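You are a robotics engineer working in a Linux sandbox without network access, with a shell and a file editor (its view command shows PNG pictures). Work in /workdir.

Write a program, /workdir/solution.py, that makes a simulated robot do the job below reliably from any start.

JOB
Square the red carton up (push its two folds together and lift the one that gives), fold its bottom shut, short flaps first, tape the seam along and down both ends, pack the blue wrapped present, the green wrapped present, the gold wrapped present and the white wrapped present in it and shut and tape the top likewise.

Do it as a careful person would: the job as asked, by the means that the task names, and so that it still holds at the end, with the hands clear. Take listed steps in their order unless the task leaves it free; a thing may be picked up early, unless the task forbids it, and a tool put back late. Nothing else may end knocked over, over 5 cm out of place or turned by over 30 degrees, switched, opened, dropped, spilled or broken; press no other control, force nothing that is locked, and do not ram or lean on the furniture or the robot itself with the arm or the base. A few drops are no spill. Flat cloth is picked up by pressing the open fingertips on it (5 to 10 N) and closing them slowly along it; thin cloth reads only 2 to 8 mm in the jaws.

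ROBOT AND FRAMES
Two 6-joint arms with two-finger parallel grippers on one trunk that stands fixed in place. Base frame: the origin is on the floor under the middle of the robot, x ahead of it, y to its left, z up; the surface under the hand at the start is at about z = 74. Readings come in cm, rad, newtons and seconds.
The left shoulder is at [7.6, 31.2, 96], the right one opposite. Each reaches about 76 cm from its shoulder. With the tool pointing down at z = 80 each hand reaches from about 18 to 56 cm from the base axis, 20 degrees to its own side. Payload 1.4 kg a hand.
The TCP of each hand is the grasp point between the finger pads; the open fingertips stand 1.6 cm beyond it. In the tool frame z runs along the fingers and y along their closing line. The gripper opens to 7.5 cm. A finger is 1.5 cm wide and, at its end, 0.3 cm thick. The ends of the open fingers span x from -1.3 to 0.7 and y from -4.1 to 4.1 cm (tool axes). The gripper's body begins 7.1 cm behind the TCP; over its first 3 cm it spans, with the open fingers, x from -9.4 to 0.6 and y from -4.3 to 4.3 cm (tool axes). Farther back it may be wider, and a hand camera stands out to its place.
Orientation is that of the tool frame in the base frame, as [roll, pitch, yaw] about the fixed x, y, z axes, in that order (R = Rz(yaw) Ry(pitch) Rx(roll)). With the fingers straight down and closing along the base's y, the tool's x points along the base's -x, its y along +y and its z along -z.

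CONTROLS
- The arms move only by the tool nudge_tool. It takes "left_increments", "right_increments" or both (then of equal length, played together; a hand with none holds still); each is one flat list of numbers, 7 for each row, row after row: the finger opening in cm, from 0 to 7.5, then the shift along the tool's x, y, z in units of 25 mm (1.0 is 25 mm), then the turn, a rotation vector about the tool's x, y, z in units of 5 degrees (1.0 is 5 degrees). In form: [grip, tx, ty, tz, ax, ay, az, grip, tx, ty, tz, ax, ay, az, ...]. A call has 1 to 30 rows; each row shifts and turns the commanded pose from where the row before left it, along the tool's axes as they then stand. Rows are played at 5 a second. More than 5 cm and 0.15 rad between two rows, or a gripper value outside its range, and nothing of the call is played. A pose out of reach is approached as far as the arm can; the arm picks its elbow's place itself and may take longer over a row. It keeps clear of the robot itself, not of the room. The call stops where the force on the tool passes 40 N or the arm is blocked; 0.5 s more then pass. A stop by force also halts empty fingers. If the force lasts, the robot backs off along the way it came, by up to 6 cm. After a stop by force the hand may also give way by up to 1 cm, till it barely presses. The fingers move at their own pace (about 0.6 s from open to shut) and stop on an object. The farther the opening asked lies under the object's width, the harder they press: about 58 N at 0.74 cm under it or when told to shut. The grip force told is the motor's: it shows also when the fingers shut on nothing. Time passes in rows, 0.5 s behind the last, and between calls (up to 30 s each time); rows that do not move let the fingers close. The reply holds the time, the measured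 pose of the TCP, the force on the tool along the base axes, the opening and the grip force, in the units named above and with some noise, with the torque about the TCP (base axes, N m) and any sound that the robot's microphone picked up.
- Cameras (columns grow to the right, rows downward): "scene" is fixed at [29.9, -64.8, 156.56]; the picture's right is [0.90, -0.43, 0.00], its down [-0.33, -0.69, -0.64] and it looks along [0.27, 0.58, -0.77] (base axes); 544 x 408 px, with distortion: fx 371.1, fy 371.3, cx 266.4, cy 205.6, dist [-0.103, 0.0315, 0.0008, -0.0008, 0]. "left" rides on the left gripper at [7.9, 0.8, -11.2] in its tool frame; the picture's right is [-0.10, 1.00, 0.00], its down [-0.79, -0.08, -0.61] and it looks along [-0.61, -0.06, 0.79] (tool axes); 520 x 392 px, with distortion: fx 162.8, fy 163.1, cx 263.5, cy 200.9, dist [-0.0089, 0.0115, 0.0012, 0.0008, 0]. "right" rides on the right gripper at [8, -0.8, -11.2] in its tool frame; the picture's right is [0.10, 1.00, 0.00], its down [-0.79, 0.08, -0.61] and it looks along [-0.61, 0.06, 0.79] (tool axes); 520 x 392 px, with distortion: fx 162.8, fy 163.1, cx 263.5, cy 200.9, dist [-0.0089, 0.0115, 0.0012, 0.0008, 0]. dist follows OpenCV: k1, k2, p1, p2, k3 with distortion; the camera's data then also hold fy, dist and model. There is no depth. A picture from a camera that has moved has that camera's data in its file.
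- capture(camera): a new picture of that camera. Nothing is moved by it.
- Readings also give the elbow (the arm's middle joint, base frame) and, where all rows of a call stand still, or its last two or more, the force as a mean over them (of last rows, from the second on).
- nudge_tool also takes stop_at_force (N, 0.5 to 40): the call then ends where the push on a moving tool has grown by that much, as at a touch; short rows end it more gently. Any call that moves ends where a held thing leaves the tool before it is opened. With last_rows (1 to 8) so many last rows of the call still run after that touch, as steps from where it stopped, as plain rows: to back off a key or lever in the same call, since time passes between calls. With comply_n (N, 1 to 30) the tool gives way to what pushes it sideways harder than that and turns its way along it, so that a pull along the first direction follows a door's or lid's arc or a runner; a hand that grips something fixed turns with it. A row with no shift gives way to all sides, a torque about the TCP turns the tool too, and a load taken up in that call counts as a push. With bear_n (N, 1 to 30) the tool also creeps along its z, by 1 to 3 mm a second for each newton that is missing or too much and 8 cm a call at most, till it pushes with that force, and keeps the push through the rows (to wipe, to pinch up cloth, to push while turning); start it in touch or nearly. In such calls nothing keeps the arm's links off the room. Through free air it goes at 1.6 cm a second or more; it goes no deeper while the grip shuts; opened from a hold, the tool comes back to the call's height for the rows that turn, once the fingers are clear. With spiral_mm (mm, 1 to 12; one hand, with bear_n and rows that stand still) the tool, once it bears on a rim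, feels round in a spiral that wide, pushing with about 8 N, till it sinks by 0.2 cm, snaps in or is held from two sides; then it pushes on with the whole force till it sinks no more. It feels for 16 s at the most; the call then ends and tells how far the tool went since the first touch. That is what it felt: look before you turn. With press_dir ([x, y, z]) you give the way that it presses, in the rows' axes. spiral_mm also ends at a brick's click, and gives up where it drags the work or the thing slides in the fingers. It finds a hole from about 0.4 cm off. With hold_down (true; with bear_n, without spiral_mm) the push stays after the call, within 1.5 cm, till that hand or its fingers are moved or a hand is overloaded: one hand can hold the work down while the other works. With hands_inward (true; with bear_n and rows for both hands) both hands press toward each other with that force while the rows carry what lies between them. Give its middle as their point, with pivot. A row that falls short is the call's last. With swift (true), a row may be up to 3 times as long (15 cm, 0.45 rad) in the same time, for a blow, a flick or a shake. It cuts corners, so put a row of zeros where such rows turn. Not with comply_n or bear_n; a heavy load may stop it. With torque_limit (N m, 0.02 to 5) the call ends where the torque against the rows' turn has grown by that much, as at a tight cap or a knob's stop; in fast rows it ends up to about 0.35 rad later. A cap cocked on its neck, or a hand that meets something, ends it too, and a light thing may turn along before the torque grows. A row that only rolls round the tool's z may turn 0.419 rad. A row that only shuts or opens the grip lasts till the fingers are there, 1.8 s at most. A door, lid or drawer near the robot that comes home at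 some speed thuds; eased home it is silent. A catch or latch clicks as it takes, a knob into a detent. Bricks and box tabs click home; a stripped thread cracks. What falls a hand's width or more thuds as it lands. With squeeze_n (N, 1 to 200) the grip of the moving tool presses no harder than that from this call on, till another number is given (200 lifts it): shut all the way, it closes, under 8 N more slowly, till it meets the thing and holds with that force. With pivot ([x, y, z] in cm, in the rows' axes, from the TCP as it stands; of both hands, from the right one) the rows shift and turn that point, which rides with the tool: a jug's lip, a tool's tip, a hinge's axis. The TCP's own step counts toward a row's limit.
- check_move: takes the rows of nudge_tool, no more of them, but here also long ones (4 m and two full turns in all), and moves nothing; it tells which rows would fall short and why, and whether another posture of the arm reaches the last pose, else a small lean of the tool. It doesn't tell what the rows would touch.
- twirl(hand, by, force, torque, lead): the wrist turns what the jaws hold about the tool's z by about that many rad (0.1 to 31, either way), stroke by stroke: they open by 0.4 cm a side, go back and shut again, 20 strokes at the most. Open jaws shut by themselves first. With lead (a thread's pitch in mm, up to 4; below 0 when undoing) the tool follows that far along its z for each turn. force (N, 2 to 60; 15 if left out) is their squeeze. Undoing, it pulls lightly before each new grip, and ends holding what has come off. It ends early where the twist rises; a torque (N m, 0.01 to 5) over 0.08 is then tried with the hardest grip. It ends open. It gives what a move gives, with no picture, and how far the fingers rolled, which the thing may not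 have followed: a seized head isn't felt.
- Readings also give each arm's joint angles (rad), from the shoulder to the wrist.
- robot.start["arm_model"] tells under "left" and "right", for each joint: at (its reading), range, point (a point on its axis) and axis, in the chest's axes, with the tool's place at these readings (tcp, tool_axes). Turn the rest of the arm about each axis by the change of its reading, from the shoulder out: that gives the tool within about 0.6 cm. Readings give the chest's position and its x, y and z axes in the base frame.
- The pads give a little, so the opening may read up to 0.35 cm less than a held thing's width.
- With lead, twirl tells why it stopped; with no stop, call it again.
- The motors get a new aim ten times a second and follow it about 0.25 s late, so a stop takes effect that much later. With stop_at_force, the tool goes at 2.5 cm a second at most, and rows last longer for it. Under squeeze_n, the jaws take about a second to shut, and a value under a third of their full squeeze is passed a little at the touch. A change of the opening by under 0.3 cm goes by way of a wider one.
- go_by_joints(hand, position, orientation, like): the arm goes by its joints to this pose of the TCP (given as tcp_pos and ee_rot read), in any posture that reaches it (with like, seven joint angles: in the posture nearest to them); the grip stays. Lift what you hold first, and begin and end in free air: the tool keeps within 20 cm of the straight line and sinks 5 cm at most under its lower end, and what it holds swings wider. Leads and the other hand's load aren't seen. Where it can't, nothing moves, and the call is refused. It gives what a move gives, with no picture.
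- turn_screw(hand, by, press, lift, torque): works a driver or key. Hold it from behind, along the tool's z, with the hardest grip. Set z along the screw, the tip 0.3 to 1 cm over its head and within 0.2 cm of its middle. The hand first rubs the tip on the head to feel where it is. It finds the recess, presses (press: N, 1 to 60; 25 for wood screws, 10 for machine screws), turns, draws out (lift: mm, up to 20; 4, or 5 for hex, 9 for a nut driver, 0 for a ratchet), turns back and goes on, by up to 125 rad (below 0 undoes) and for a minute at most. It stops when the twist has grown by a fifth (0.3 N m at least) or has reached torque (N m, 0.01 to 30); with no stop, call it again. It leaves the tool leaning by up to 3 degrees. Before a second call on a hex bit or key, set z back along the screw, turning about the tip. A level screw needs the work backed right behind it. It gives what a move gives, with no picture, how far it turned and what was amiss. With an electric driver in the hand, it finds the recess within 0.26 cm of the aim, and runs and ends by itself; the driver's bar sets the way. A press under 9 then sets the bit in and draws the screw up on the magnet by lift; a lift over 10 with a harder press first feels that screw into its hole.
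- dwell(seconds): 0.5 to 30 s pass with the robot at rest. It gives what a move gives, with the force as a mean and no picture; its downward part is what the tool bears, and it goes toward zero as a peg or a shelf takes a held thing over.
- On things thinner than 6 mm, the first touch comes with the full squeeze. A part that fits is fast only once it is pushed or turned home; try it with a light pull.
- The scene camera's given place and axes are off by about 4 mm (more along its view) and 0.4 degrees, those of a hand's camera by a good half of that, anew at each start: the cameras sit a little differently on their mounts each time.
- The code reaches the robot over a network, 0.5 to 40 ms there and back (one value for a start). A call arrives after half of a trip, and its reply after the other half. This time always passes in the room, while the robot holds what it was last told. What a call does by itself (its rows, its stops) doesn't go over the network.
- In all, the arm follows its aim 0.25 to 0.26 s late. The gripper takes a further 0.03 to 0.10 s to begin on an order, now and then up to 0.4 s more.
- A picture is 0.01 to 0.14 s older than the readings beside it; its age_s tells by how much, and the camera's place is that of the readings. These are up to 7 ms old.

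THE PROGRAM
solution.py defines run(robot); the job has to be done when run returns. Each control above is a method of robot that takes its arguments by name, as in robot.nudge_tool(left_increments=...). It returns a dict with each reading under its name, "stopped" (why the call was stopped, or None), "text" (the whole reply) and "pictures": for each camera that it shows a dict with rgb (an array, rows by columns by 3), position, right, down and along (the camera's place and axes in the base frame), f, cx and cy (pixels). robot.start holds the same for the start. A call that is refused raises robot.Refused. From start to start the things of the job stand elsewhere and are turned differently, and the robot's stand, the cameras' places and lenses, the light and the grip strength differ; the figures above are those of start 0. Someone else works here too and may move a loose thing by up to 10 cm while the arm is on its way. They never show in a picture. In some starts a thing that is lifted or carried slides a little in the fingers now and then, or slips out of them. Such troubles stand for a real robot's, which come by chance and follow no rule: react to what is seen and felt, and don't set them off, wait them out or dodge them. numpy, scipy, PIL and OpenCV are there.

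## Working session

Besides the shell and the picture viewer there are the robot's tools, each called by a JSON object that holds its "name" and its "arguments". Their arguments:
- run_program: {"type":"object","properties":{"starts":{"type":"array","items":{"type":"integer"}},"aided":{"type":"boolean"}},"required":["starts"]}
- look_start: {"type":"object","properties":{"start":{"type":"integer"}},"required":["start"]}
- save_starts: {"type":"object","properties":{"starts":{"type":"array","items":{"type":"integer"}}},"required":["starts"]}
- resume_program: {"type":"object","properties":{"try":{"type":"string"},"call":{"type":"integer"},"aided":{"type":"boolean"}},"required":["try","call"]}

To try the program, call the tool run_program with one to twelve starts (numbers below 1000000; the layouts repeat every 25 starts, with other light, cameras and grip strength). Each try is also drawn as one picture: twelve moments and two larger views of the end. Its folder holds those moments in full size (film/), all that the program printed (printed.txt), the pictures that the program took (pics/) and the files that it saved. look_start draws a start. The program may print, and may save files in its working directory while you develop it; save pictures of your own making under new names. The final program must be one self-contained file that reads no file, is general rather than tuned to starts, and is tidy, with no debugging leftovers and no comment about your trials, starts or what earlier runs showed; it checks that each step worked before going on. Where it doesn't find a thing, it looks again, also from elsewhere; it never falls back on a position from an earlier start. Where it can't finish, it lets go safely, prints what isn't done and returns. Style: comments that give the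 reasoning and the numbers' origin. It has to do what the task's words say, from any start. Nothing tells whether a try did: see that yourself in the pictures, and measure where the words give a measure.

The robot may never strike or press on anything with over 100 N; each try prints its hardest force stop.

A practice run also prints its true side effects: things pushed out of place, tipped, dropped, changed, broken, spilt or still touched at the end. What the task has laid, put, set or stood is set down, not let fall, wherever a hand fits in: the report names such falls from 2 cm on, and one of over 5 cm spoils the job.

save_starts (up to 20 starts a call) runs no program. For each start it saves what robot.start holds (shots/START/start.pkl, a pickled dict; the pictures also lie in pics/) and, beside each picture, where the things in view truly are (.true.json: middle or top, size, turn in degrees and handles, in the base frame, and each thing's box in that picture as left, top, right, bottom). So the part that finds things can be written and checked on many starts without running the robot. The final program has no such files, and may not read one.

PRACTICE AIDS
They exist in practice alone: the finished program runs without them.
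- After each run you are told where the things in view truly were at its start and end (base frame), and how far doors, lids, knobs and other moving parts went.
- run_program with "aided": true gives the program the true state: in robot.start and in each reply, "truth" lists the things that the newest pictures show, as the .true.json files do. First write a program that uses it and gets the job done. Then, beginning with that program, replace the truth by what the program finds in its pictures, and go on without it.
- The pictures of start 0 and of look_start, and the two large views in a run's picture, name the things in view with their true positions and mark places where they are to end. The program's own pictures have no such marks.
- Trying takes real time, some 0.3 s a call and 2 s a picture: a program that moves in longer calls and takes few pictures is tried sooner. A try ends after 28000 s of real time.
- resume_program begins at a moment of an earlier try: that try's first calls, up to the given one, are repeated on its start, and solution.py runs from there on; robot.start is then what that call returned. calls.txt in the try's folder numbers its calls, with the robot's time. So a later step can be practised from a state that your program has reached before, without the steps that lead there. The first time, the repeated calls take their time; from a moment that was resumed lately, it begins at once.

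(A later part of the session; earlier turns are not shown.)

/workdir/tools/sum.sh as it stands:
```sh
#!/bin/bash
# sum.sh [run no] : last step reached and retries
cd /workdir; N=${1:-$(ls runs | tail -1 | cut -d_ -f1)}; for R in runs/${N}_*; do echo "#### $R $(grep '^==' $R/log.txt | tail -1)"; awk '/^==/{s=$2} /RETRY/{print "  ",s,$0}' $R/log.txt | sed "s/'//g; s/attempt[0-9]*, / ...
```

{"name": "run_program", "arguments": {"starts": [124,125,126,127,128,129,130,131,132,133,134,135], "aided": true}}

```text
start 124: the program ran to its end; ended at 678 s after 439 calls; force stops 0; side effects: none; picture: runs/066_start124/film.png
truly, at the start (base frame, cm): red carton middle [40.3, -21.3, 74.2], turned -77.0 degrees; wrapped present middle [34.2, -1.0, 75.9], turned 21.0 degrees; red carton inside top [36.0, -22.3, 82.3], turned -77.0 degrees; wrapped present middle [40.0, 11.4, 76.0], turned 12.0 degrees; wrapped present middle [50.2, 1.0, 75.7], turned -18.0 degrees; wrapped present middle [59.9, 5.1, 76.0], turned -115.0 degrees; red carton left bottom flap middle [31.2, -20.3, 74.8], turned to 0.0 degrees (shut 90.0, open 0.0); red carton front bottom flap middle [31.4, -23.3, 74.2], turned to 0.0 degrees (shut 90.0, open 0.0); red carton left wall middle [39.7, -18.3, 74.8], turned to 2.0 degrees (shut 90.0, open 0.0); red carton back bottom flap middle [35.0, -38.9, 75.1], turned to 0.0 degrees (shut 90.0, open 0.0); red carton left top flap middle [48.2, -16.4, 74.8], turned to 0.0 degrees (shut 90.0, open 0.0); red carton back wall middle [43.9, -36.9, 75.1], turned to 178.0 degrees (shut 90.0, open 0.0); red carton front top flap middle [49.3, -19.2, 74.2], turned to 0.0 degrees (shut 90.0, open 0.0); red carton back top flap middle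 [52.8, -34.8, 75.1], turned to 0.0 degrees (shut 90.0, open 0.0); kettle switch middle [63.8, 46.3, 85.8], turned to 0.0 degrees (shut 0.0, open 14.0)
truly, at the end (base frame, cm): wrapped present middle [30.2, 3.8, 75.9], turned 44.0 degrees; red carton inside top [40.7, -12.6, 91.6], turned 145.0 degrees; wrapped present middle [40.0, 11.4, 76.0], turned 12.0 degrees; wrapped present middle [30.7, 13.3, 75.7], turned 60.0 degrees; wrapped present middle [53.8, 11.0, 76.0], turned -135.0 degrees; red carton back wall middle [36.4, -19.6, 87.1], turned to 88.1 degrees (shut 90.0, open 0.0); red carton back bottom flap middle [38.7, -16.3, 92.2], turned to 90.2 degrees (shut 90.0, open 0.0); red carton left bottom flap middle [46.6, -17.0, 91.8], turned to 90.0 degrees (shut 90.0, open 0.0); red carton back top flap middle [36.4, -19.5, 78.0], turned to 0.6 degrees (shut 90.0, open 0.0); blue tape gun middle [50.4, -40.4, 76.7], turned 103.0 degrees; red carton left wall middle [50.0, -19.2, 87.1], turned to 91.9 degrees (shut 90.0, open 0.0); red carton front bottom flap middle [43.0, -9.2, 92.2], turned to 90.3 degrees (shut 90.0, open 0.0); kettle switch middle [63.8, 46.3, 85.8], turned to 0.0 degrees (shut 0.0, open 14.0); red carton left top flap middle [50.0, -19.2, 78.4], turned to 0.9 degrees (shut 90.0, open 0.0)
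truly, parts that move: red carton left bottom flap turns from 90 (shut) to 0 (open) degrees: 0 at the start, 0 to 119.3 on the way, 90 at the end; red carton front bottom flap turns from 90 (shut) to 0 (open) degrees: 0 at the start, -0.3 to 90.3 on the way, 90.3 at the end; red carton left wall turns from 90 (shut) to 0 (open) degrees: 2 at the start, 2 to 135 on the way, 91.9 at the end; red carton back bottom flap turns from 90 (shut) to 0 (open) degrees: 0 at the start, 0 to 90.3 on the way, 90.2 at the end; red carton left top flap turns from 90 (shut) to 0 (open) degrees: 0 at the start, 0 to 0.9 on the way, 0.9 at the end; red carton back wall turns from 90 (shut) to 0 (open) degrees: 178 at the start, 45 to 178 on the way, 88.1 at the end; red carton front top flap turns from 90 (shut) to 0 (open) degrees: 0 at the start, 0 to 2.4 on the way, 1.5 at the end; red carton back top flap turns from 90 (shut) to 0 (open) degrees: 0 at the start, -1.4 to 4.9 on the way, 0.6 at the end

start 125: the program ran to its end; ended at 1232 s after 733 calls; force stops 0; side effects: none; picture: runs/066_start125/film.png
truly, at the start (base frame, cm): red carton middle [48.7, -10.9, 74.2], turned -76.0 degrees; wrapped present middle [49.8, 21.9, 75.9], turned 5.0 degrees; red carton inside top [44.4, -12.0, 82.3], turned -76.0 degrees; wrapped present middle [35.5, 23.5, 76.0], turned 139.0 degrees; wrapped present middle [60.2, 10.0, 75.7], turned -127.0 degrees; wrapped present middle [62.8, 22.3, 76.0], turned -41.0 degrees; red carton left bottom flap middle [39.5, -10.1, 74.8], turned to 0.0 degrees (shut 90.0, open 0.0); red carton front bottom flap middle [39.8, -13.1, 74.2], turned to 0.0 degrees (shut 90.0, open 0.0); red carton left wall middle [48.0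, -8.0, 74.8], turned to 2.0 degrees (shut 90.0, open 0.0); red carton back bottom flap middle [43.6, -28.6, 75.1], turned to 0.0 degrees (shut 90.0, open 0.0); red carton left top flap middle [56.5, -5.9, 74.8], turned to 0.0 degrees (shut 90.0, open 0.0); red carton right bottom flap middle [44.7, -31.4, 74.5], turned to -0.0 degrees (shut 90.0, open 0.0); red carton front top flap middle [57.6, -8.7, 74.2], turned to 0.0 degrees (shut 90.0, open 0.0); red carton back wall middle [52.5, -26.4, 75.1], turned to 178.0 degrees (shut 90.0, open 0.0)
truly, at the end (base frame, cm): red carton middle [38.2, -20.2, 79.2], turned 148.0 degrees; red carton front top flap middle [40.3, -16.8, 84.3], turned to 90.1 degrees (shut 90.0, open 0.0); red carton right top flap middle [36.6, -9.6, 83.9], turned to 89.9 degrees (shut 90.0, open 0.0); red carton right wall middle [33.2, -7.4, 79.2], turned to 90.7 degrees (shut 90.0, open 0.0); red carton back top flap middle [44.9, -9.9, 84.3], turned to 90.2 degrees (shut 90.0, open 0.0); red carton left top flap middle [48.7, -17.1, 83.9], turned to 89.9 degrees (shut 90.0, open 0.0); red carton back wall middle [47.1, -6.5, 79.2], turned to 89.3 degrees (shut 90.0, open 0.0); red carton left wall middle [52.1, -19.3, 79.2], turned to 90.7 degrees (shut 90.0, open 0.0); blue tape gun middle [53.3, -51.7, 76.9], turned 12.0 degrees
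truly, parts that move: red carton left bottom flap turns from 90 (shut) to 0 (open) degrees: 0 at the start, 0 to 123.2 on the way, 89.7 at the end; red carton front bottom flap turns from 90 (shut) to 0 (open) degrees: 0 at the start, -0.5 to 90.3 on the way, 90 at the end; red carton left wall turns from 90 (shut) to 0 (open) degrees: 2 at the start, 2 to 135 on the way, 90.7 at the end; red carton back bottom flap turns from 90 (shut) to 0 (open) degrees: 0 at the start, 0 to 90.3 on the way, 90 at the end; red carton left top flap turns from 90 (shut) to 0 (open) degrees: 0 at the start, -5.5 to 125 on the way, 89.9 at the end; red carton right bottom flap turns from 90 (shut) to 0 (open) degrees: -0 at the start, -0 to 133.3 on the way, 89.7 at the end; red carton front top flap turns from 90 (shut) to 0 (open) degrees: 0 at the start, -1 to 90.3 on the way, 90.1 at the end; red carton back wall turns from 90 (shut) to 0 (open) degrees: 178 at the start, 45 to 178 on the way, 89.3 at the end

start 126: the program ran to its end; ended at 1078 s after 605 calls; force stops 0; side effects: none; picture: runs/066_start126/film.png
truly, at the start (base frame, cm): red carton middle [49.6, -23.3, 74.2], turned -78.0 degrees; wrapped present middle [36.0, 3.9, 75.9], turned -14.0 degrees; red carton inside top [45.2, -24.3, 82.3], turned -78.0 degrees; wrapped present middle [36.9, 16.5, 76.0], turned -100.0 degrees; wrapped present middle [53.6, 11.4, 75.7], turned 150.0 degrees; wrapped present middle [49.3, 0.7, 76.0], turned 114.0 degrees; red carton left bottom flap middle [40.4, -22.2, 74.8], turned to 0.0 degrees (shut 90.0, open 0.0); red carton front bottom flap middle [40.7, -25.2, 74.2], turned to 0.0 degrees (shut 90.0, open 0.0); red carton left wall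 middle [49.0, -20.4, 74.8], turned to 2.0 degrees (shut 90.0, open 0.0); red carton back bottom flap middle [44.0, -40.9, 75.1], turned to 0.0 degrees (shut 90.0, open 0.0); red carton back wall middle [52.9, -39.0, 75.1], turned to 178.0 degrees (shut 90.0, open 0.0); red carton left top flap middle [57.5, -18.6, 74.8], turned to 0.0 degrees (shut 90.0, open 0.0); red carton front top flap middle [58.5, -21.5, 74.2], turned to 0.0 degrees (shut 90.0, open 0.0); kettle switch middle [63.8, 51.3, 85.8], turned to 0.0 degrees (shut 0.0, open 14.0); red carton back top flap middle [61.8, -37.1, 75.1], turned to 0.0 degrees (shut 90.0, open 0.0)
truly, at the end (base frame, cm): red carton middle [38.7, -19.1, 79.2], turned 147.0 degrees; red carton right top flap middle [37.2, -8.5, 83.9], turned to 90.0 degrees (shut 90.0, open 0.0); red carton front top flap middle [40.9, -15.7, 84.3], turned to 90.2 degrees (shut 90.0, open 0.0); red carton right wall middle [33.8, -6.2, 79.2], turned to 90.7 degrees (shut 90.0, open 0.0); red carton back top flap middle [45.5, -8.8, 84.3], turned to 90.2 degrees (shut 90.0, open 0.0); red carton left top flap middle [49.2, -16.0, 83.9], turned to 89.9 degrees (shut 90.0, open 0.0); red carton back wall middle [47.7, -5.4, 79.2], turned to 89.3 degrees (shut 90.0, open 0.0); red carton left wall middle [52.6, -18.3, 79.2], turned to 90.7 degrees (shut 90.0, open 0.0)
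truly, parts that move: red carton left bottom flap turns from 90 (shut) to 0 (open) degrees: 0 at the start, 0 to 126.2 on the way, 89.7 at the end; red carton front bottom flap turns from 90 (shut) to 0 (open) degrees: 0 at the start, 0 to 90.3 on the way, 90 at the end; red carton left wall turns from 90 (shut) to 0 (open) degrees: 2 at the start, 2 to 135 on the way, 90.7 at the end; red carton back bottom flap turns from 90 (shut) to 0 (open) degrees: 0 at the start, -0.1 to 90.3 on the way, 90 at the end; red carton back wall turns from 90 (shut) to 0 (open) degrees: 178 at the start, 45 to 178 on the way, 89.3 at the end; red carton left top flap turns from 90 (shut) to 0 (open) degrees: 0 at the start, -0.4 to 121.5 on the way, 89.9 at the end; red carton front top flap turns from 90 (shut) to 0 (open) degrees: 0 at the start, -1.1 to 90.3 on the way, 90.2 at the end; kettle switch turns from 0 (shut) to 14 (open) degrees: 0 at the start, 0 to 0 on the way, 0 at the end

start 127: the program ran to its end; ended at 1060 s after 603 calls; force stops 0; side effects: none; picture: runs/066_start127/film.png
truly, at the start (base frame, cm): red carton middle [41.1, -20.9, 74.2], turned -91.0 degrees; wrapped present middle [37.3, -0.7, 75.9], turned -33.0 degrees; red carton inside top [36.6, -20.8, 82.3], turned -91.0 degrees; wrapped present middle [33.7, 12.0, 76.0], turned -153.0 degrees; wrapped present middle [50.9, 1.8, 75.7], turned -153.0 degrees; wrapped present middle [43.7, 12.9, 76.0], turned 90.0 degrees; red carton front bottom flap middle [31.9, -20.8, 74.2], turned to 0.0 degrees (shut 90.0, open 0.0); red carton left bottom flap middle [32.4, -17.7, 74.8], turned to 0.0 degrees (shut 90.0, open 0.0); red carton back bottom flap middle [31.7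, -36.7, 75.1], turned to 0.0 degrees (shut 90.0, open 0.0); red carton left wall middle [41.1, -17.9, 74.8], turned to 2.0 degrees (shut 90.0, open 0.0); red carton back wall middle [40.8, -36.9, 75.1], turned to 178.0 degrees (shut 90.0, open 0.0); kettle switch middle [63.8, 46.3, 85.8], turned to 0.0 degrees (shut 0.0, open 14.0); red carton left top flap middle [49.8, -18.0, 74.8], turned to 0.0 degrees (shut 90.0, open 0.0); red carton front top flap middle [50.2, -21.1, 74.2], turned to 0.0 degrees (shut 90.0, open 0.0); red carton back top flap middle [49.9, -37.0, 75.1], turned to 0.0 degrees (shut 90.0, open 0.0); mug middle [60.5, 70.0, 86.7], turned -150.0 degrees
truly, at the end (base frame, cm): red carton middle [39.3, -19.2, 79.2], turned 146.0 degrees; red carton right top flap middle [38.0, -8.6, 83.9], turned to 90.0 degrees (shut 90.0, open 0.0); red carton front top flap middle [41.5, -15.8, 84.3], turned to 90.2 degrees (shut 90.0, open 0.0); red carton right wall middle [34.7, -6.3, 79.2], turned to 91.2 degrees (shut 90.0, open 0.0); red carton back top flap middle [46.4, -9.2, 84.3], turned to 90.2 degrees (shut 90.0, open 0.0); red carton left top flap middle [49.9, -16.4, 83.9], turned to 89.9 degrees (shut 90.0, open 0.0); red carton back wall middle [48.7, -5.8, 79.2], turned to 88.8 degrees (shut 90.0, open 0.0); blue tape gun middle [48.7, -57.1, 76.9], turned 14.0 degrees
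truly, parts that move: red carton front bottom flap turns from 90 (shut) to 0 (open) degrees: 0 at the start, -0.2 to 90.3 on the way, 90 at the end; red carton left bottom flap turns from 90 (shut) to 0 (open) degrees: 0 at the start, 0 to 117.8 on the way, 89.7 at the end; red carton back bottom flap turns from 90 (shut) to 0 (open) degrees: 0 at the start, 0 to 90.3 on the way, 90 at the end; red carton left wall turns from 90 (shut) to 0 (open) degrees: 2 at the start, 2 to 135 on the way, 91.2 at the end; red carton back wall turns from 90 (shut) to 0 (open) degrees: 178 at the start, 45 to 178 on the way, 88.8 at the end; kettle switch turns from 0 (shut) to 14 (open) degrees: 0 at the start, 0 to 0 on the way, 0 at the end; red carton left top flap turns from 90 (shut) to 0 (open) degrees: 0 at the start, -0.9 to 123.9 on the way, 89.9 at the end; red carton front top flap turns from 90 (shut) to 0 (open) degrees: 0 at the start, -2.3 to 90.3 on the way, 90.2 at the end

start 128: the program ran to its end; ended at 1210 s after 696 calls; force stops 0; side effects: none; picture: runs/066_start128/film.png
truly, at the start (base frame, cm): red carton middle [48.0, -26.7, 74.2], turned -70.0 degrees; wrapped present middle [43.3, -3.2, 75.9], turned -150.0 degrees; red carton inside top [43.8, -28.3, 82.3], turned -70.0 degrees; wrapped present middle [38.3, 9.2, 76.0], turned 70.0 degrees; wrapped present middle [58.7, -3.5, 75.7], turned 132.0 degrees; wrapped present middle [62.5, 6.4, 76.0], turned 14.0 degrees; red carton left bottom flap middle [38.7, -26.9, 74.8], turned to 0.0 degrees (shut 90.0, open 0.0); red carton front bottom flap middle [39.4, -29.9, 74.2], turned to 0.0 degrees (shut 90.0, open 0.0); red carton left wall middle [46.9, -23.9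, 74.8], turned to 2.0 degrees (shut 90.0, open 0.0); red carton back bottom flap middle [45.0, -44.9, 75.1], turned to 0.0 degrees (shut 90.0, open 0.0); red carton left top flap middle [55.1, -20.9, 74.8], turned to 0.0 degrees (shut 90.0, open 0.0); red carton front top flap middle [56.5, -23.6, 74.2], turned to 0.0 degrees (shut 90.0, open 0.0); red carton back wall middle [53.5, -41.7, 75.1], turned to 178.0 degrees (shut 90.0, open 0.0); red carton back top flap middle [62.1, -38.6, 75.1], turned to 0.0 degrees (shut 90.0, open 0.0); kettle switch middle [68.8, 41.3, 85.8], turned to 0.0 degrees (shut 0.0, open 14.0)
truly, at the end (base frame, cm): red carton middle [38.6, -21.6, 79.2], turned 147.0 degrees; red carton front top flap middle [40.9, -18.2, 84.3], turned to 90.2 degrees (shut 90.0, open 0.0); red carton right top flap middle [37.2, -11.1, 83.9], turned to 90.0 degrees (shut 90.0, open 0.0); red carton left top flap middle [49.3, -18.6, 83.9], turned to 90.0 degrees (shut 90.0, open 0.0); red carton right wall middle [33.9, -8.8, 79.2], turned to 91.3 degrees (shut 90.0, open 0.0); red carton back top flap middle [45.6, -11.5, 84.3], turned to 90.3 degrees (shut 90.0, open 0.0); red carton back wall middle [47.8, -8.1, 79.2], turned to 88.7 degrees (shut 90.0, open 0.0)
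truly, parts that move: red carton left bottom flap turns from 90 (shut) to 0 (open) degrees: 0 at the start, 0 to 118.9 on the way, 89.7 at the end; red carton front bottom flap turns from 90 (shut) to 0 (open) degrees: 0 at the start, -0.6 to 90.3 on the way, 90 at the end; red carton left wall turns from 90 (shut) to 0 (open) degrees: 2 at the start, 2 to 135 on the way, 91.3 at the end; red carton back bottom flap turns from 90 (shut) to 0 (open) degrees: 0 at the start, -0.3 to 90.3 on the way, 90 at the end; red carton left top flap turns from 90 (shut) to 0 (open) degrees: 0 at the start, 0 to 124.4 on the way, 90 at the end; red carton front top flap turns from 90 (shut) to 0 (open) degrees: 0 at the start, -2.6 to 90.3 on the way, 90.2 at the end; red carton back wall turns from 90 (shut) to 0 (open) degrees: 178 at the start, 45 to 178 on the way, 88.7 at the end; red carton back top flap turns from 90 (shut) to 0 (open) degrees: 0 at the start, -2.3 to 90.3 on the way, 90.3 at the end

start 129: the program ran to its end; ended at 642 s after 342 calls; force stops 0; side effects: none; picture: runs/066_start129/film.png
truly, at the start (base frame, cm): red carton middle [43.0, -10.6, 74.2], turned -72.0 degrees; wrapped present middle [44.4, 10.9, 75.9], turned -89.0 degrees; red carton inside top [38.8, -12.0, 82.3], turned -72.0 degrees; wrapped present middle [50.4, 22.9, 76.0], turned -18.0 degrees; wrapped present middle [56.5, 9.6, 75.7], turned 159.0 degrees; wrapped present middle [63.3, 22.3, 76.0], turned 132.0 degrees; red carton front bottom flap middle [34.3, -13.4, 74.2], turned to 0.0 degrees (shut 90.0, open 0.0); red carton left bottom flap middle [33.8, -10.5, 74.8], turned to 0.0 degrees (shut 90.0, open 0.0); red carton left wall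 middle [42.1, -7.7, 74.8], turned to 2.0 degrees (shut 90.0, open 0.0); red carton back bottom flap middle [39.3, -28.6, 75.1], turned to 0.0 degrees (shut 90.0, open 0.0); red carton back wall middle [48.0, -25.8, 75.1], turned to 178.0 degrees (shut 90.0, open 0.0); red carton left top flap middle [50.4, -5.0, 74.8], turned to 0.0 degrees (shut 90.0, open 0.0); red carton front top flap middle [51.7, -7.7, 74.2], turned to 0.0 degrees (shut 90.0, open 0.0); red carton back top flap middle [56.7, -22.9, 75.1], turned to 0.0 degrees (shut 90.0, open 0.0); kettle switch middle [68.8, 56.3, 85.8], turned to 0.0 degrees (shut 0.0, open 14.0); blue tape gun middle [51.7, -49.0, 76.9], turned 15.0 degrees
truly, at the end (base frame, cm): red carton middle [43.1, -2.5, 85.4], turned 81.0 degrees; wrapped present middle [44.4, 10.9, 75.9], turned -89.0 degrees; wrapped present middle [50.4, 22.9, 76.0], turned -18.0 degrees; wrapped present middle [56.5, 9.6, 75.7], turned 159.0 degrees; wrapped present middle [63.3, 22.3, 76.0], turned 132.0 degrees; red carton front top flap middle [34.1, -1.1, 85.4], turned to 1.2 degrees (shut 90.0, open 0.0); red carton front bottom flap middle [47.5, -7.3, 85.4], turned to 90.2 degrees (shut 90.0, open 0.0); red carton right wall middle [41.9, -10.4, 96.5], turned to 91.0 degrees (shut 90.0, open 0.0); red carton left bottom flap middle [46.4, -11.5, 78.2], turned to 89.9 degrees (shut 90.0, open 0.0); red carton right top flap middle [33.2, -9.0, 96.5], turned to 0.0 degrees (shut 90.0, open 0.0); red carton left wall middle [41.8, -10.8, 74.2], turned to 91.0 degrees (shut 90.0, open 0.0); red carton left top flap middle [33.2, -9.4, 74.2], turned to 0.4 degrees (shut 90.0, open 0.0); red carton back bottom flap middle [46.2, -15.4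, 85.3], turned to 90.0 degrees (shut 90.0, open 0.0); red carton back wall middle [40.6, -18.6, 85.4], turned to 89.0 degrees (shut 90.0, open 0.0); red carton back top flap middle [31.5, -17.2, 85.4], turned to 0.1 degrees (shut 90.0, open 0.0); blue tape gun middle [49.6, -47.2, 76.9], turned 40.0 degrees
truly, parts that move: red carton front bottom flap turns from 90 (shut) to 0 (open) degrees: 0 at the start, -0.6 to 90.3 on the way, 90.2 at the end; red carton left bottom flap turns from 90 (shut) to 0 (open) degrees: 0 at the start, 0 to 121.3 on the way, 89.9 at the end; red carton left wall turns from 90 (shut) to 0 (open) degrees: 2 at the start, 2 to 135 on the way, 91 at the end; red carton back bottom flap turns from 90 (shut) to 0 (open) degrees: 0 at the start, -0.4 to 90.3 on the way, 90 at the end; red carton back wall turns from 90 (shut) to 0 (open) degrees: 178 at the start, 45 to 178 on the way, 89 at the end; red carton left top flap turns from 90 (shut) to 0 (open) degrees: 0 at the start, 0 to 0.4 on the way, 0.4 at the end; red carton front top flap turns from 90 (shut) to 0 (open) degrees: 0 at the start, 0 to 9.3 on the way, 1.2 at the end; red carton back top flap turns from 90 (shut) to 0 (open) degrees: 0 at the start, -0.7 to 3.5 on the way, 0.1 at the end

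start 130: the program ran to its end; ended at 1176 s after 649 calls; force stops 0; side effects: present blue on the floor; present green on the floor; present gold on the floor; picture: runs/066_start130/film.png
truly, at the start (base frame, cm): red carton middle [45.2, -28.3, 74.2], turned 13.0 degrees; wrapped present middle [39.5, 0.1, 75.9], turned 180.0 degrees; red carton inside top [46.2, -32.6, 82.3], turned 13.0 degrees; wrapped present middle [41.0, 8.2, 76.0], turned -7.0 degrees; wrapped present middle [52.5, -2.9, 75.7], turned -92.0 degrees; wrapped present middle [62.5, 6.4, 76.0], turned 169.0 degrees; red carton left top flap middle [40.3, -20.4, 74.8], turned to 0.0 degrees (shut 90.0, open 0.0); red carton left wall middle [42.3, -29.0, 74.8], turned to 2.0 degrees (shut 90.0, open 0.0); red carton front top flap middle [43.2, -19.4, 74.2], turned to 0.0 degrees (shut 90.0, open 0.0); red carton left bottom flap middle [44.3, -37.5, 74.8], turned to 0.0 degrees (shut 90.0, open 0.0); red carton front bottom flap middle [47.3, -37.2, 74.2], turned to 0.0 degrees (shut 90.0, open 0.0); red carton back wall middle [60.8, -24.6, 75.1], turned to 178.0 degrees (shut 90.0, open 0.0); red carton back top flap middle [58.7, -15.8, 75.1], turned to 0.0 degrees (shut 90.0, open 0.0); kettle switch middle [68.8, 41.3, 85.8], turned to 0.0 degrees (shut 0.0, open 14.0); red carton back bottom flap middle [62.9, -33.5, 75.1], turned to 0.0 degrees (shut 90.0, open 0.0); red carton right top flap middle [61.8, -15.5, 74.5], turned to -0.0 degrees (shut 90.0, open 0.0)
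truly, at the end (base frame, cm): red carton middle [39.7, -8.2, 79.2], turned 13.0 degrees; wrapped present middle [47.9, 24.5, 2.6], turned 166.0 degrees; wrapped present middle [42.1, 16.0, 2.0], turned 4.0 degrees; wrapped present middle [32.7, 14.3, 1.7], turned -78.0 degrees; wrapped present middle [62.7, 6.2, 76.0], turned 172.0 degrees; red carton front top flap middle [39.7, -8.2, 88.4], turned to 1.2 degrees (shut 90.0, open 0.0); red carton right top flap middle [52.4, -13.6, 88.0], turned to -0.1 degrees (shut 90.0, open 0.0); red carton right wall middle [52.4, -13.7, 79.3], turned to 90.3 degrees (shut 90.0, open 0.0); red carton left top flap middle [30.7, -18.7, 88.0], turned to 0.8 degrees (shut 90.0, open 0.0); red carton back top flap middle [43.3, -24.2, 88.4], turned to -0.6 degrees (shut 90.0, open 0.0); red carton left wall middle [30.6, -18.7, 79.3], turned to 90.3 degrees (shut 90.0, open 0.0); red carton back wall middle [43.3, -24.2, 79.3], turned to 89.7 degrees (shut 90.0, open 0.0); red carton left bottom flap middle [34.6, -17.8, 74.6], turned to 89.9 degrees (shut 90.0, open 0.0)
truly, parts that move: red carton left top flap turns from 90 (shut) to 0 (open) degrees: 0 at the start, 0 to 0.8 on the way, 0.8 at the end; red carton left wall turns from 90 (shut) to 0 (open) degrees: 2 at the start, 2 to 135 on the way, 90.3 at the end; red carton front top flap turns from 90 (shut) to 0 (open) degrees: 0 at the start, 0 to 3.2 on the way, 1.2 at the end; red carton left bottom flap turns from 90 (shut) to 0 (open) degrees: 0 at the start, 0 to 125.8 on the way, 89.9 at the end; red carton front bottom flap turns from 90 (shut) to 0 (open) degrees: 0 at the start, -0.3 to 90.3 on the way, 90.2 at the end; red carton back wall turns from 90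 (shut) to 0 (open) degrees: 178 at the start, 45 to 178 on the way, 89.7 at the end; red carton back top flap turns from 90 (shut) to 0 (open) degrees: 0 at the start, -0.7 to 5.6 on the way, -0.6 at the end; kettle switch turns from 0 (shut) to 14 (open) degrees: 0 at the start, 0 to 0 on the way, 0 at the end

start 131: the program ran to its end; ended at 1287 s after 753 calls; force stops 0; side effects: none; picture: runs/066_start131/film.png
truly, at the start (base frame, cm): wrapped present middle [35.7, 4.6, 75.9], turned 0.0 degrees; red carton inside top [45.3, -12.5, 82.3], turned -90.0 degrees; wrapped present middle [62.8, 18.5, 76.0], turned 109.0 degrees; wrapped present middle [48.6, 3.9, 75.7], turned 50.0 degrees; wrapped present middle [50.0, 16.1, 76.0], turned 162.0 degrees; red carton front bottom flap middle [40.7, -12.5, 74.2], turned to 0.0 degrees (shut 90.0, open 0.0); red carton left bottom flap middle [41.1, -9.5, 74.8], turned to 0.0 degrees (shut 90.0, open 0.0); red carton back bottom flap middle [40.7, -28.5, 75.1], turned to 0.0 degrees (shut 90.0, open 0.0); red carton right bottom flap middle [41.1, -31.5, 74.5], turned to -0.0 degrees (shut 90.0, open 0.0); red carton left wall middle [49.8, -9.5, 74.8], turned to 2.0 degrees (shut 90.0, open 0.0); red carton back wall middle [49.8, -28.5, 75.1], turned to 178.0 degrees (shut 90.0, open 0.0); kettle switch middle [68.8, 51.3, 85.8], turned to 0.0 degrees (shut 0.0, open 14.0); red carton right wall middle [49.8, -31.5, 74.5], turned to 2.0 degrees (shut 90.0, open 0.0); red carton left top flap middle [58.5, -9.5, 74.8], turned to 0.0 degrees (shut 90.0, open 0.0); red carton front top flap middle [58.9, -12.5, 74.2], turned to 0.0 degrees (shut 90.0, open 0.0); red carton back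 top flap middle [58.9, -28.5, 75.1], turned to 0.0 degrees (shut 90.0, open 0.0)
truly, at the end (base frame, cm): red carton middle [39.6, -20.2, 79.2], turned 147.0 degrees; red carton front top flap middle [41.8, -16.8, 84.3], turned to 90.1 degrees (shut 90.0, open 0.0); red carton right top flap middle [38.2, -9.6, 83.9], turned to 90.0 degrees (shut 90.0, open 0.0); red carton right wall middle [34.9, -7.3, 79.2], turned to 90.7 degrees (shut 90.0, open 0.0); red carton back top flap middle [46.5, -10.1, 84.3], turned to 90.3 degrees (shut 90.0, open 0.0); red carton left top flap middle [50.2, -17.3, 83.9], turned to 90.0 degrees (shut 90.0, open 0.0); red carton back wall middle [48.8, -6.7, 79.2], turned to 89.3 degrees (shut 90.0, open 0.0); red carton left wall middle [53.5, -19.6, 79.2], turned to 90.7 degrees (shut 90.0, open 0.0); blue tape gun middle [51.8, -55.5, 76.9], turned 11.0 degrees
truly, parts that move: red carton front bottom flap turns from 90 (shut) to 0 (open) degrees: 0 at the start, 0 to 90.3 on the way, 90 at the end; red carton left bottom flap turns from 90 (shut) to 0 (open) degrees: 0 at the start, 0 to 123.6 on the way, 89.7 at the end; red carton back bottom flap turns from 90 (shut) to 0 (open) degrees: 0 at the start, -0.4 to 90.3 on the way, 90 at the end; red carton right bottom flap turns from 90 (shut) to 0 (open) degrees: -0 at the start, -0 to 137.5 on the way, 89.7 at the end; red carton left wall turns from 90 (shut) to 0 (open) degrees: 2 at the start, 2 to 135 on the way, 90.7 at the end; red carton back wall turns from 90 (shut) to 0 (open) degrees: 178 at the start, 45 to 178 on the way, 89.3 at the end; kettle switch turns from 0 (shut) to 14 (open) degrees: 0 at the start, 0 to 0 on the way, 0 at the end; red carton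 right wall turns from 90 (shut) to 0 (open) degrees: 2 at the start, 2 to 135 on the way, 90.7 at the end

start 132: the program ran to its end; ended at 1294 s after 702 calls; force stops 0; side effects: none; picture: runs/066_start132/film.png
truly, at the start (base frame, cm): red carton middle [34.7, -17.6, 74.2], turned -93.0 degrees; wrapped present middle [35.7, 4.8, 75.9], turned -113.0 degrees; red carton inside top [30.3, -17.4, 82.3], turned -93.0 degrees; wrapped present middle [34.6, 18.2, 76.0], turned 103.0 degrees; wrapped present middle [47.5, 6.3, 75.7], turned -84.0 degrees; wrapped present middle [52.3, 15.6, 76.0], turned 17.0 degrees; red carton back wall middle [33.8, -33.6, 75.1], turned to 178.0 degrees (shut 90.0, open 0.0); red carton back top flap middle [42.9, -34.1, 75.1], turned to 0.0 degrees (shut 90.0, open 0.0); red carton front top flap middle [43.8, -18.2, 74.2], turned to 0.0 degrees (shut 90.0, open 0.0); red carton left wall middle [34.9, -14.6, 74.8], turned to 2.0 degrees (shut 90.0, open 0.0); red carton back bottom flap middle [24.7, -33.0, 75.1], turned to 0.0 degrees (shut 90.0, open 0.0); red carton left top flap middle [43.6, -15.1, 74.8], turned to 0.0 degrees (shut 90.0, open 0.0); red carton front bottom flap middle [25.6, -17.1, 74.2], turned to 0.0 degrees (shut 90.0, open 0.0); red carton left bottom flap middle [26.2, -14.1, 74.8], turned to 0.0 degrees (shut 90.0, open 0.0); carton leaflet middle [68.0, -20.0, 87.3], turned -92.0 degrees; blue tape gun middle [53.9, -57.0, 76.9], turned -14.0 degrees
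truly, at the end (base frame, cm): red carton middle [36.3, -20.1, 79.2], turned 147.0 degrees; red carton front top flap middle [38.6, -16.7, 84.3], turned to 90.2 degrees (shut 90.0, open 0.0); red carton right top flap middle [35.0, -9.5, 83.9], turned to 90.0 degrees (shut 90.0, open 0.0); red carton right wall middle [31.7, -7.2, 79.2], turned to 91.1 degrees (shut 90.0, open 0.0); red carton left top flap middle [47.0, -17.2, 83.9], turned to 90.0 degrees (shut 90.0, open 0.0); red carton back top flap middle [43.4, -10.0, 84.3], turned to 90.3 degrees (shut 90.0, open 0.0); red carton back wall middle [45.6, -6.6, 79.2], turned to 88.9 degrees (shut 90.0, open 0.0); red carton left wall middle [50.3, -19.6, 79.2], turned to 91.1 degrees (shut 90.0, open 0.0); blue tape gun middle [53.2, -57.3, 76.9], turned -15.0 degrees
truly, parts that move: red carton back wall turns from 90 (shut) to 0 (open) degrees: 178 at the start, 45 to 178 on the way, 88.9 at the end; red carton back top flap turns from 90 (shut) to 0 (open) degrees: 0 at the start, -0.8 to 90.3 on the way, 90.3 at the end; red carton front top flap turns from 90 (shut) to 0 (open) degrees: 0 at the start, -1.7 to 90.3 on the way, 90.2 at the end; red carton left wall turns from 90 (shut) to 0 (open) degrees: 2 at the start, 2 to 135 on the way, 91.1 at the end; red carton back bottom flap turns from 90 (shut) to 0 (open) degrees: 0 at the start, 0 to 90.3 on the way, 90 at the end; red carton left top flap turns from 90 (shut) to 0 (open) degrees: 0 at the start, 0 to 123.1 on the way, 90 at the end; red carton front bottom flap turns from 90 (shut) to 0 (open) degrees: 0 at the start, -0.3 to 90.3 on the way, 90 at the end; red carton left bottom flap turns from 90 (shut) to 0 (open) degrees: 0 at the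 start, 0 to 123.7 on the way, 89.7 at the end

start 133: the program ran to its end; ended at 1045 s after 590 calls; force stops 0; side effects: none; picture: runs/066_start133/film.png
truly, at the start (base frame, cm): red carton middle [50.2, -18.7, 74.2], turned -124.0 degrees; wrapped present middle [31.5, -6.7, 75.9], turned -56.0 degrees; red carton inside top [46.5, -16.2, 82.3], turned -124.0 degrees; wrapped present middle [42.6, 16.2, 76.0], turned -1.0 degrees; wrapped present middle [42.7, 6.8, 75.7], turned 23.0 degrees; wrapped present middle [60.7, 13.5, 76.0], turned -167.0 degrees; red carton back bottom flap middle [33.7, -26.8, 75.1], turned to 0.0 degrees (shut 90.0, open 0.0); red carton front bottom flap middle [42.7, -13.6, 74.2], turned to 0.0 degrees (shut 90.0, open 0.0); red carton left bottom flap middle [44.7, -11.3, 74.8], turned to 0.0 degrees (shut 90.0, open 0.0); red carton right bottom flap middle [32.3, -29.5, 74.5], turned to -0.0 degrees (shut 90.0, open 0.0); red carton back wall middle [41.2, -31.9, 75.1], turned to 178.0 degrees (shut 90.0, open 0.0); red carton left wall middle [51.9, -16.2, 74.8], turned to 2.0 degrees (shut 90.0, open 0.0); red carton back top flap middle [48.8, -37.1, 75.1], turned to 0.0 degrees (shut 90.0, open 0.0); red carton front top flap middle [57.8, -23.9, 74.2], turned to 0.0 degrees (shut 90.0, open 0.0); red carton left top flap middle [59.1, -21.2, 74.8], turned to 0.0 degrees (shut 90.0, open 0.0); kettle switch middle [63.8, 51.3, 85.8], turned to 0.0 degrees (shut 0.0, open 14.0)
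truly, at the end (base frame, cm): red carton middle [38.7, -20.2, 79.2], turned 147.0 degrees; red carton front top flap middle [40.9, -16.8, 84.3], turned to 90.2 degrees (shut 90.0, open 0.0); red carton right top flap middle [37.2, -9.6, 83.9], turned to 90.0 degrees (shut 90.0, open 0.0); red carton right wall middle [33.9, -7.3, 79.2], turned to 90.9 degrees (shut 90.0, open 0.0); red carton back top flap middle [45.6, -10.0, 84.3], turned to 90.3 degrees (shut 90.0, open 0.0); red carton left top flap middle [49.3, -17.2, 83.9], turned to 90.0 degrees (shut 90.0, open 0.0); red carton back wall middle [47.8, -6.6, 79.2], turned to 89.1 degrees (shut 90.0, open 0.0); blue tape gun middle [54.1, -57.5, 76.9], turned 20.0 degrees
truly, parts that move: red carton back bottom flap turns from 90 (shut) to 0 (open) degrees: 0 at the start, -0.3 to 90.3 on the way, 90 at the end; red carton front bottom flap turns from 90 (shut) to 0 (open) degrees: 0 at the start, 0 to 90.3 on the way, 90 at the end; red carton left bottom flap turns from 90 (shut) to 0 (open) degrees: 0 at the start, 0 to 120.5 on the way, 89.7 at the end; red carton right bottom flap turns from 90 (shut) to 0 (open) degrees: -0 at the start, -0 to 136.9 on the way, 89.7 at the end; red carton back wall turns from 90 (shut) to 0 (open) degrees: 178 at the start, 45 to 178 on the way, 89.1 at the end; red carton left wall turns from 90 (shut) to 0 (open) degrees: 2 at the start, 2 to 135 on the way, 90.9 at the end; red carton back top flap turns from 90 (shut) to 0 (open) degrees: 0 at the start, 0 to 90.3 on the way, 90.3 at the end; red carton front top flap turns from 90 (shut) to 0 (open) degrees: 0 at the start, -1.4 to 90.3 on the way, 90.2 at the end

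start 134: the program ran to its end; ended at 1351 s after 746 calls; force stops 0; side effects: none; picture: runs/066_start134/film.png
truly, at the start (base frame, cm): red carton middle [43.4, -3.9, 74.2], turned -49.0 degrees; wrapped present middle [36.2, 18.9, 75.9], turned 5.0 degrees; red carton inside top [40.0, -6.9, 82.3], turned -49.0 degrees; wrapped present middle [33.4, 28.3, 76.0], turned -98.0 degrees; wrapped present middle [54.6, 26.7, 75.7], turned -165.0 degrees; wrapped present middle [58.3, 16.7, 76.0], turned -10.0 degrees; red carton left bottom flap middle [34.8, -7.4, 74.8], turned to 0.0 degrees (shut 90.0, open 0.0); red carton front bottom flap middle [36.5, -9.9, 74.2], turned to 0.0 degrees (shut 90.0, open 0.0); red carton left wall middle [41.4, -1.7, 74.8], turned to 2.0 degrees (shut 90.0, open 0.0); red carton back bottom flap middle [47.0, -22.0, 75.1], turned to 0.0 degrees (shut 90.0, open 0.0); red carton left top flap middle [48.0, 4.1, 74.8], turned to 0.0 degrees (shut 90.0, open 0.0); red carton back wall middle [53.9, -16.0, 75.1], turned to 178.0 degrees (shut 90.0, open 0.0); red carton front top flap middle [50.3, 2.1, 74.2], turned to 0.0 degrees (shut 90.0, open 0.0); red carton back top flap middle [60.7, -10.0, 75.1], turned to 0.0 degrees (shut 90.0, open 0.0); blue tape gun middle [51.9, -36.0, 76.9], turned -15.0 degrees
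truly, at the end (base frame, cm): 
truly, parts that move: red carton left bottom flap turns from 90 (shut) to 0 (open) degrees: 0 at the start, 0 to 123.3 on the way, 89.7 at the end; red carton front bottom flap turns from 90 (shut) to 0 (open) degrees: 0 at the start, 0 to 90.3 on the way, 90 at the end; red carton left wall turns from 90 (shut) to 0 (open) degrees: 2 at the start, 2 to 135 on the way, 91.1 at the end; red carton back bottom flap turns from 90 (shut) to 0 (open) degrees: 0 at the start, -1.3 to 90.3 on the way, 90 at the end; red carton left top flap turns from 90 (shut) to 0 (open) degrees: 0 at the start, 0 to 1.3 on the way, 1.3 at the end; red carton back wall turns from 90 (shut) to 0 (open) degrees: 178 at the start, 45 to 178 on the way, 88.9 at the end; red carton front top flap turns from 90 (shut) to 0 (open) degrees: 0 at the start, -0.5 to 7.2 on the way, 0.5 at the end; red carton back top flap turns from 90 (shut) to 0 (open) degrees: 0 at the start, -1.9 to 1.9 on the way, 0.1 at the end

start 135: the program ran to its end; ended at 1102 s after 608 calls; force stops 0; side effects: none; picture: runs/066_start135/film.png
truly, at the start (base frame, cm): red carton middle [49.2, -10.2, 74.2], turned -87.0 degrees; wrapped present middle [48.2, 12.7, 75.9], turned 171.0 degrees; red carton inside top [44.7, -10.4, 82.3], turned -88.0 degrees; wrapped present middle [44.8, 22.0, 76.0], turned 3.0 degrees; wrapped present middle [64.7, 12.4, 75.7], turned 130.0 degrees; wrapped present middle [60.0, 24.9, 76.0], turned 16.0 degrees; red carton left bottom flap middle [40.3, -7.6, 74.8], turned to 0.0 degrees (shut 90.0, open 0.0); red carton front bottom flap middle [40.1, -10.6, 74.2], turned to 0.0 degrees (shut 90.0, open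 0.0); red carton back bottom flap middle [40.7, -26.6, 75.1], turned to 0.0 degrees (shut 90.0, open 0.0); red carton left wall middle [49.0, -7.2, 74.8], turned to 2.0 degrees (shut 90.0, open 0.0); red carton back wall middle [49.9, -26.2, 75.1], turned to 178.0 degrees (shut 90.0, open 0.0); red carton left top flap middle [57.8, -6.8, 74.8], turned to 0.0 degrees (shut 90.0, open 0.0); red carton front top flap middle [58.3, -9.8, 74.2], turned to 0.0 degrees (shut 90.0, open 0.0); red carton back top flap middle [59.0, -25.8, 75.1], turned to 0.0 degrees (shut 90.0, open 0.0)
truly, at the end (base frame, cm): red carton middle [39.0, -20.4, 79.2], turned 147.0 degrees; red carton front top flap middle [41.2, -17.0, 84.3], turned to 90.2 degrees (shut 90.0, open 0.0); red carton right top flap middle [37.5, -9.6, 83.9], turned to 90.0 degrees (shut 90.0, open 0.0); red carton right wall middle [34.1, -7.4, 79.2], turned to 90.1 degrees (shut 90.0, open 0.0); red carton back top flap middle [45.8, -10.1, 84.3], turned to 90.2 degrees (shut 90.0, open 0.0); red carton left top flap middle [49.4, -17.4, 83.9], turned to 90.0 degrees (shut 90.0, open 0.0); red carton back wall middle [48.0, -6.7, 79.2], turned to 89.9 degrees (shut 90.0, open 0.0); red carton left wall middle [52.8, -19.6, 79.2], turned to 90.1 degrees (shut 90.0, open 0.0); blue tape gun middle [56.0, -50.3, 76.9], turned 9.0 degrees
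truly, parts that move: red carton left bottom flap turns from 90 (shut) to 0 (open) degrees: 0 at the start, 0 to 125.8 on the way, 89.7 at the end; red carton front bottom flap turns from 90 (shut) to 0 (open) degrees: 0 at the start, 0 to 90.3 on the way, 90 at the end; red carton back bottom flap turns from 90 (shut) to 0 (open) degrees: 0 at the start, 0 to 90.3 on the way, 90 at the end; red carton left wall turns from 90 (shut) to 0 (open) degrees: 2 at the start, 2 to 135 on the way, 90.1 at the end; red carton back wall turns from 90 (shut) to 0 (open) degrees: 178 at the start, 45 to 178 on the way, 89.9 at the end; red carton left top flap turns from 90 (shut) to 0 (open) degrees: 0 at the start, 0 to 123.6 on the way, 90 at the end; red carton front top flap turns from 90 (shut) to 0 (open) degrees: 0 at the start, -1.7 to 90.3 on the way, 90.2 at the end; red carton back top flap turns from 90 (shut) to 0 (open) degrees: 0 at the start, -1.2 to 90.3 on the way, 90.2 at the end
```

```bash
cd /workdir; tools/sum.sh "" 6
```

```text
#### runs/066_start124 == tape 172 t352
   tape 258 RETRY the gun has slipped from the hand [tape1887, lay_gun1707, set_down988, travel409, play309] T 40.9,-12.8,87.1/145 r92
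   tape 288 RETRY the gun is not to be found [track_down2245] T 40.9,-12.8,87.1/145 r92
   tape 318 RETRY the gun is not to be found [track_down2245] T 40.9,-12.8,87.1/145 r92
   tape 348 RETRY the gun is not to be found [track_down2245] T 40.9,-12.8,87.1/145 r92
   tape 378 RETRY the gun is not to be found [track_down2245] T 40.9,-12.8,87.1/145 r92
   tape 408 RETRY the gun is not to be found [track_down2245] T 40.9,-12.8,87.1/145 r92
#### runs/066_start125 == end 733 t1232
   tape2 629 RETRY the tape does not run down the end [tape1888, check_tape1864] T 42.8,-13.1,79.2/147 r- bt90 ft90 lt90 rt90
#### runs/066_start126 == end 605 t1078
#### runs/066_start127 == end 603 t1060
#### runs/066_start128 == end 696 t1210
   clear 18 RETRY the hand missed the blue present [clear_table2156, move_present2141, take_present1974, grasp974] T 50.8,-34.2,74.7/-70 r2 
   tape 198 RETRY the carton is not as expected [tape1886, run_tape1802, flatten1758, look928] T 40.8,-16.0,87.1/146 r90 bb52 fb53 lb87 rb88
   shut2 520 RETRY the fingers slid down the flap [fold_short_flaps1616, push_flaps1550, behind1506] T 44.0,-15.4,79.2/147 r92 lt58 rt110
   shut2 541 RETRY the fingers slid down the flap [fold_short_flaps1616, push_flaps1550, behind1506] T 43.3,-14.9,79.2/147 r92 lt83 rt112
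#### runs/066_start129 == turn3 274 t496
   tape 142 RETRY the gun has slipped from the hand [tape1882, turn_gun1877, lift_gun1684, shift279, move272, move335, play309] T 42.1,-12.6,87.1/146 r90 bb53 fb55 lb88 rb88
   turn3 275 RETRY the right hand cannot reach [ 37. -23.  85.] [set_upright2276, turn_over1367, take_up961, travel397] T 41.9,-10.6,85.4/81 r91
   turn3 286 RETRY the right hand cannot reach [ 37. -23.  85.] [set_upright2276, turn_over1367, take_up961, travel397] T 41.9,-10.6,85.4/81 r91
   turn3 297 RETRY the right hand cannot reach [ 37. -23.  85.] [set_upright2276, turn_over1367, take_up961, travel397] T 41.9,-10.6,85.4/81 r91
   turn3 308 RETRY the right hand cannot reach [ 37. -23.  85.] [set_upright2276, turn_over1367, take_up961, travel397] T 41.9,-10.6,85.4/81 r91
   turn3 319 RETRY the right hand cannot reach [ 37. -23.  85.] [set_upright2276, turn_over1367, take_up961, travel397] T 41.9,-10.6,85.4/81 r91
#### runs/066_start130 == blue 495 t908
   clear 25 RETRY the blue present has slipped from the hand [clear_table2156, move_present2146, set_down988, travel409, play309] T 53.0,-26.5,74.7/13 r2 
   square 123 RETRY the carton did not stay square [square1333] T 39.0,-5.6,74.7/-93 r2 
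   square 148 RETRY the carton did not stay square [square1333] T 39.4,-5.1,74.7/- r2 
   square 215 RETRY the carton did not stay square [square1333] T 47.0,-20.0,74.7/-88 r2 
   blue 510 RETRY the blue present is not to be found [pack2188, take_present1967, spy1052] T 41.5,-16.2,79.2/13 r90
   blue 533 RETRY the blue present is not to be found [pack2188, take_present1967, spy1052] T 41.5,-16.2,79.2/13 r90
#### runs/066_start131 == end 753 t1287
   turn2 282 RETRY the carton did not turn [tip2272, turn_over1387] T 44.2,-12.1,87.1/169 r91
   tape2 627 RETRY the tape does not run down the end [tape1888, check_tape1864] T 44.2,-13.4,79.2/147 r91 bt90 ft90 lt90 rt90
   tape2 644 RETRY the gun has slipped from the hand [tape1886, run_tape1797, travel409, play309] T 44.2,-13.4,79.2/147 r91 bt90 ft90 lt90 rt90
#### runs/066_start132 == end 702 t1294
   blue 306 RETRY the carton is not where it was put [pack2217, until_still1005] T 41.4,-12.8,79.2/16 r91
   gold 417 RETRY the carton is not as expected [pack2219, look928] T 41.8,-12.9,79.2/-164 r91
   gold 441 RETRY the carton is not as expected [pack2219, look928] T 41.8,-12.9,79.2/-164 r91
   gold 466 RETRY the carton is not as expected [pack2219, look928] T 41.8,-12.9,79.2/-164 r91
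#### runs/066_start133 == end 590 t1044
#### runs/066_start134 == end 746 t1351
   tape 192 RETRY the tape does not stick to the far wall [tape1886, run_tape1810] T 40.0,-13.2,87.1/146 r91 bb88
   blue 356 RETRY the carton is not as expected [pack2219, look928] T 41.4,-12.5,79.2/18 r91
   gold 493 RETRY the gold present has slipped from the hand [pack2218, travel409, play309] T 42.2,-13.0,79.2/-163 r- 
   tape2 640 RETRY the gun has slipped from the hand [tape1885, lift_gun1684, shift279, move272, move335, play309] 
#### runs/066_start135 == end 608 t1102
```

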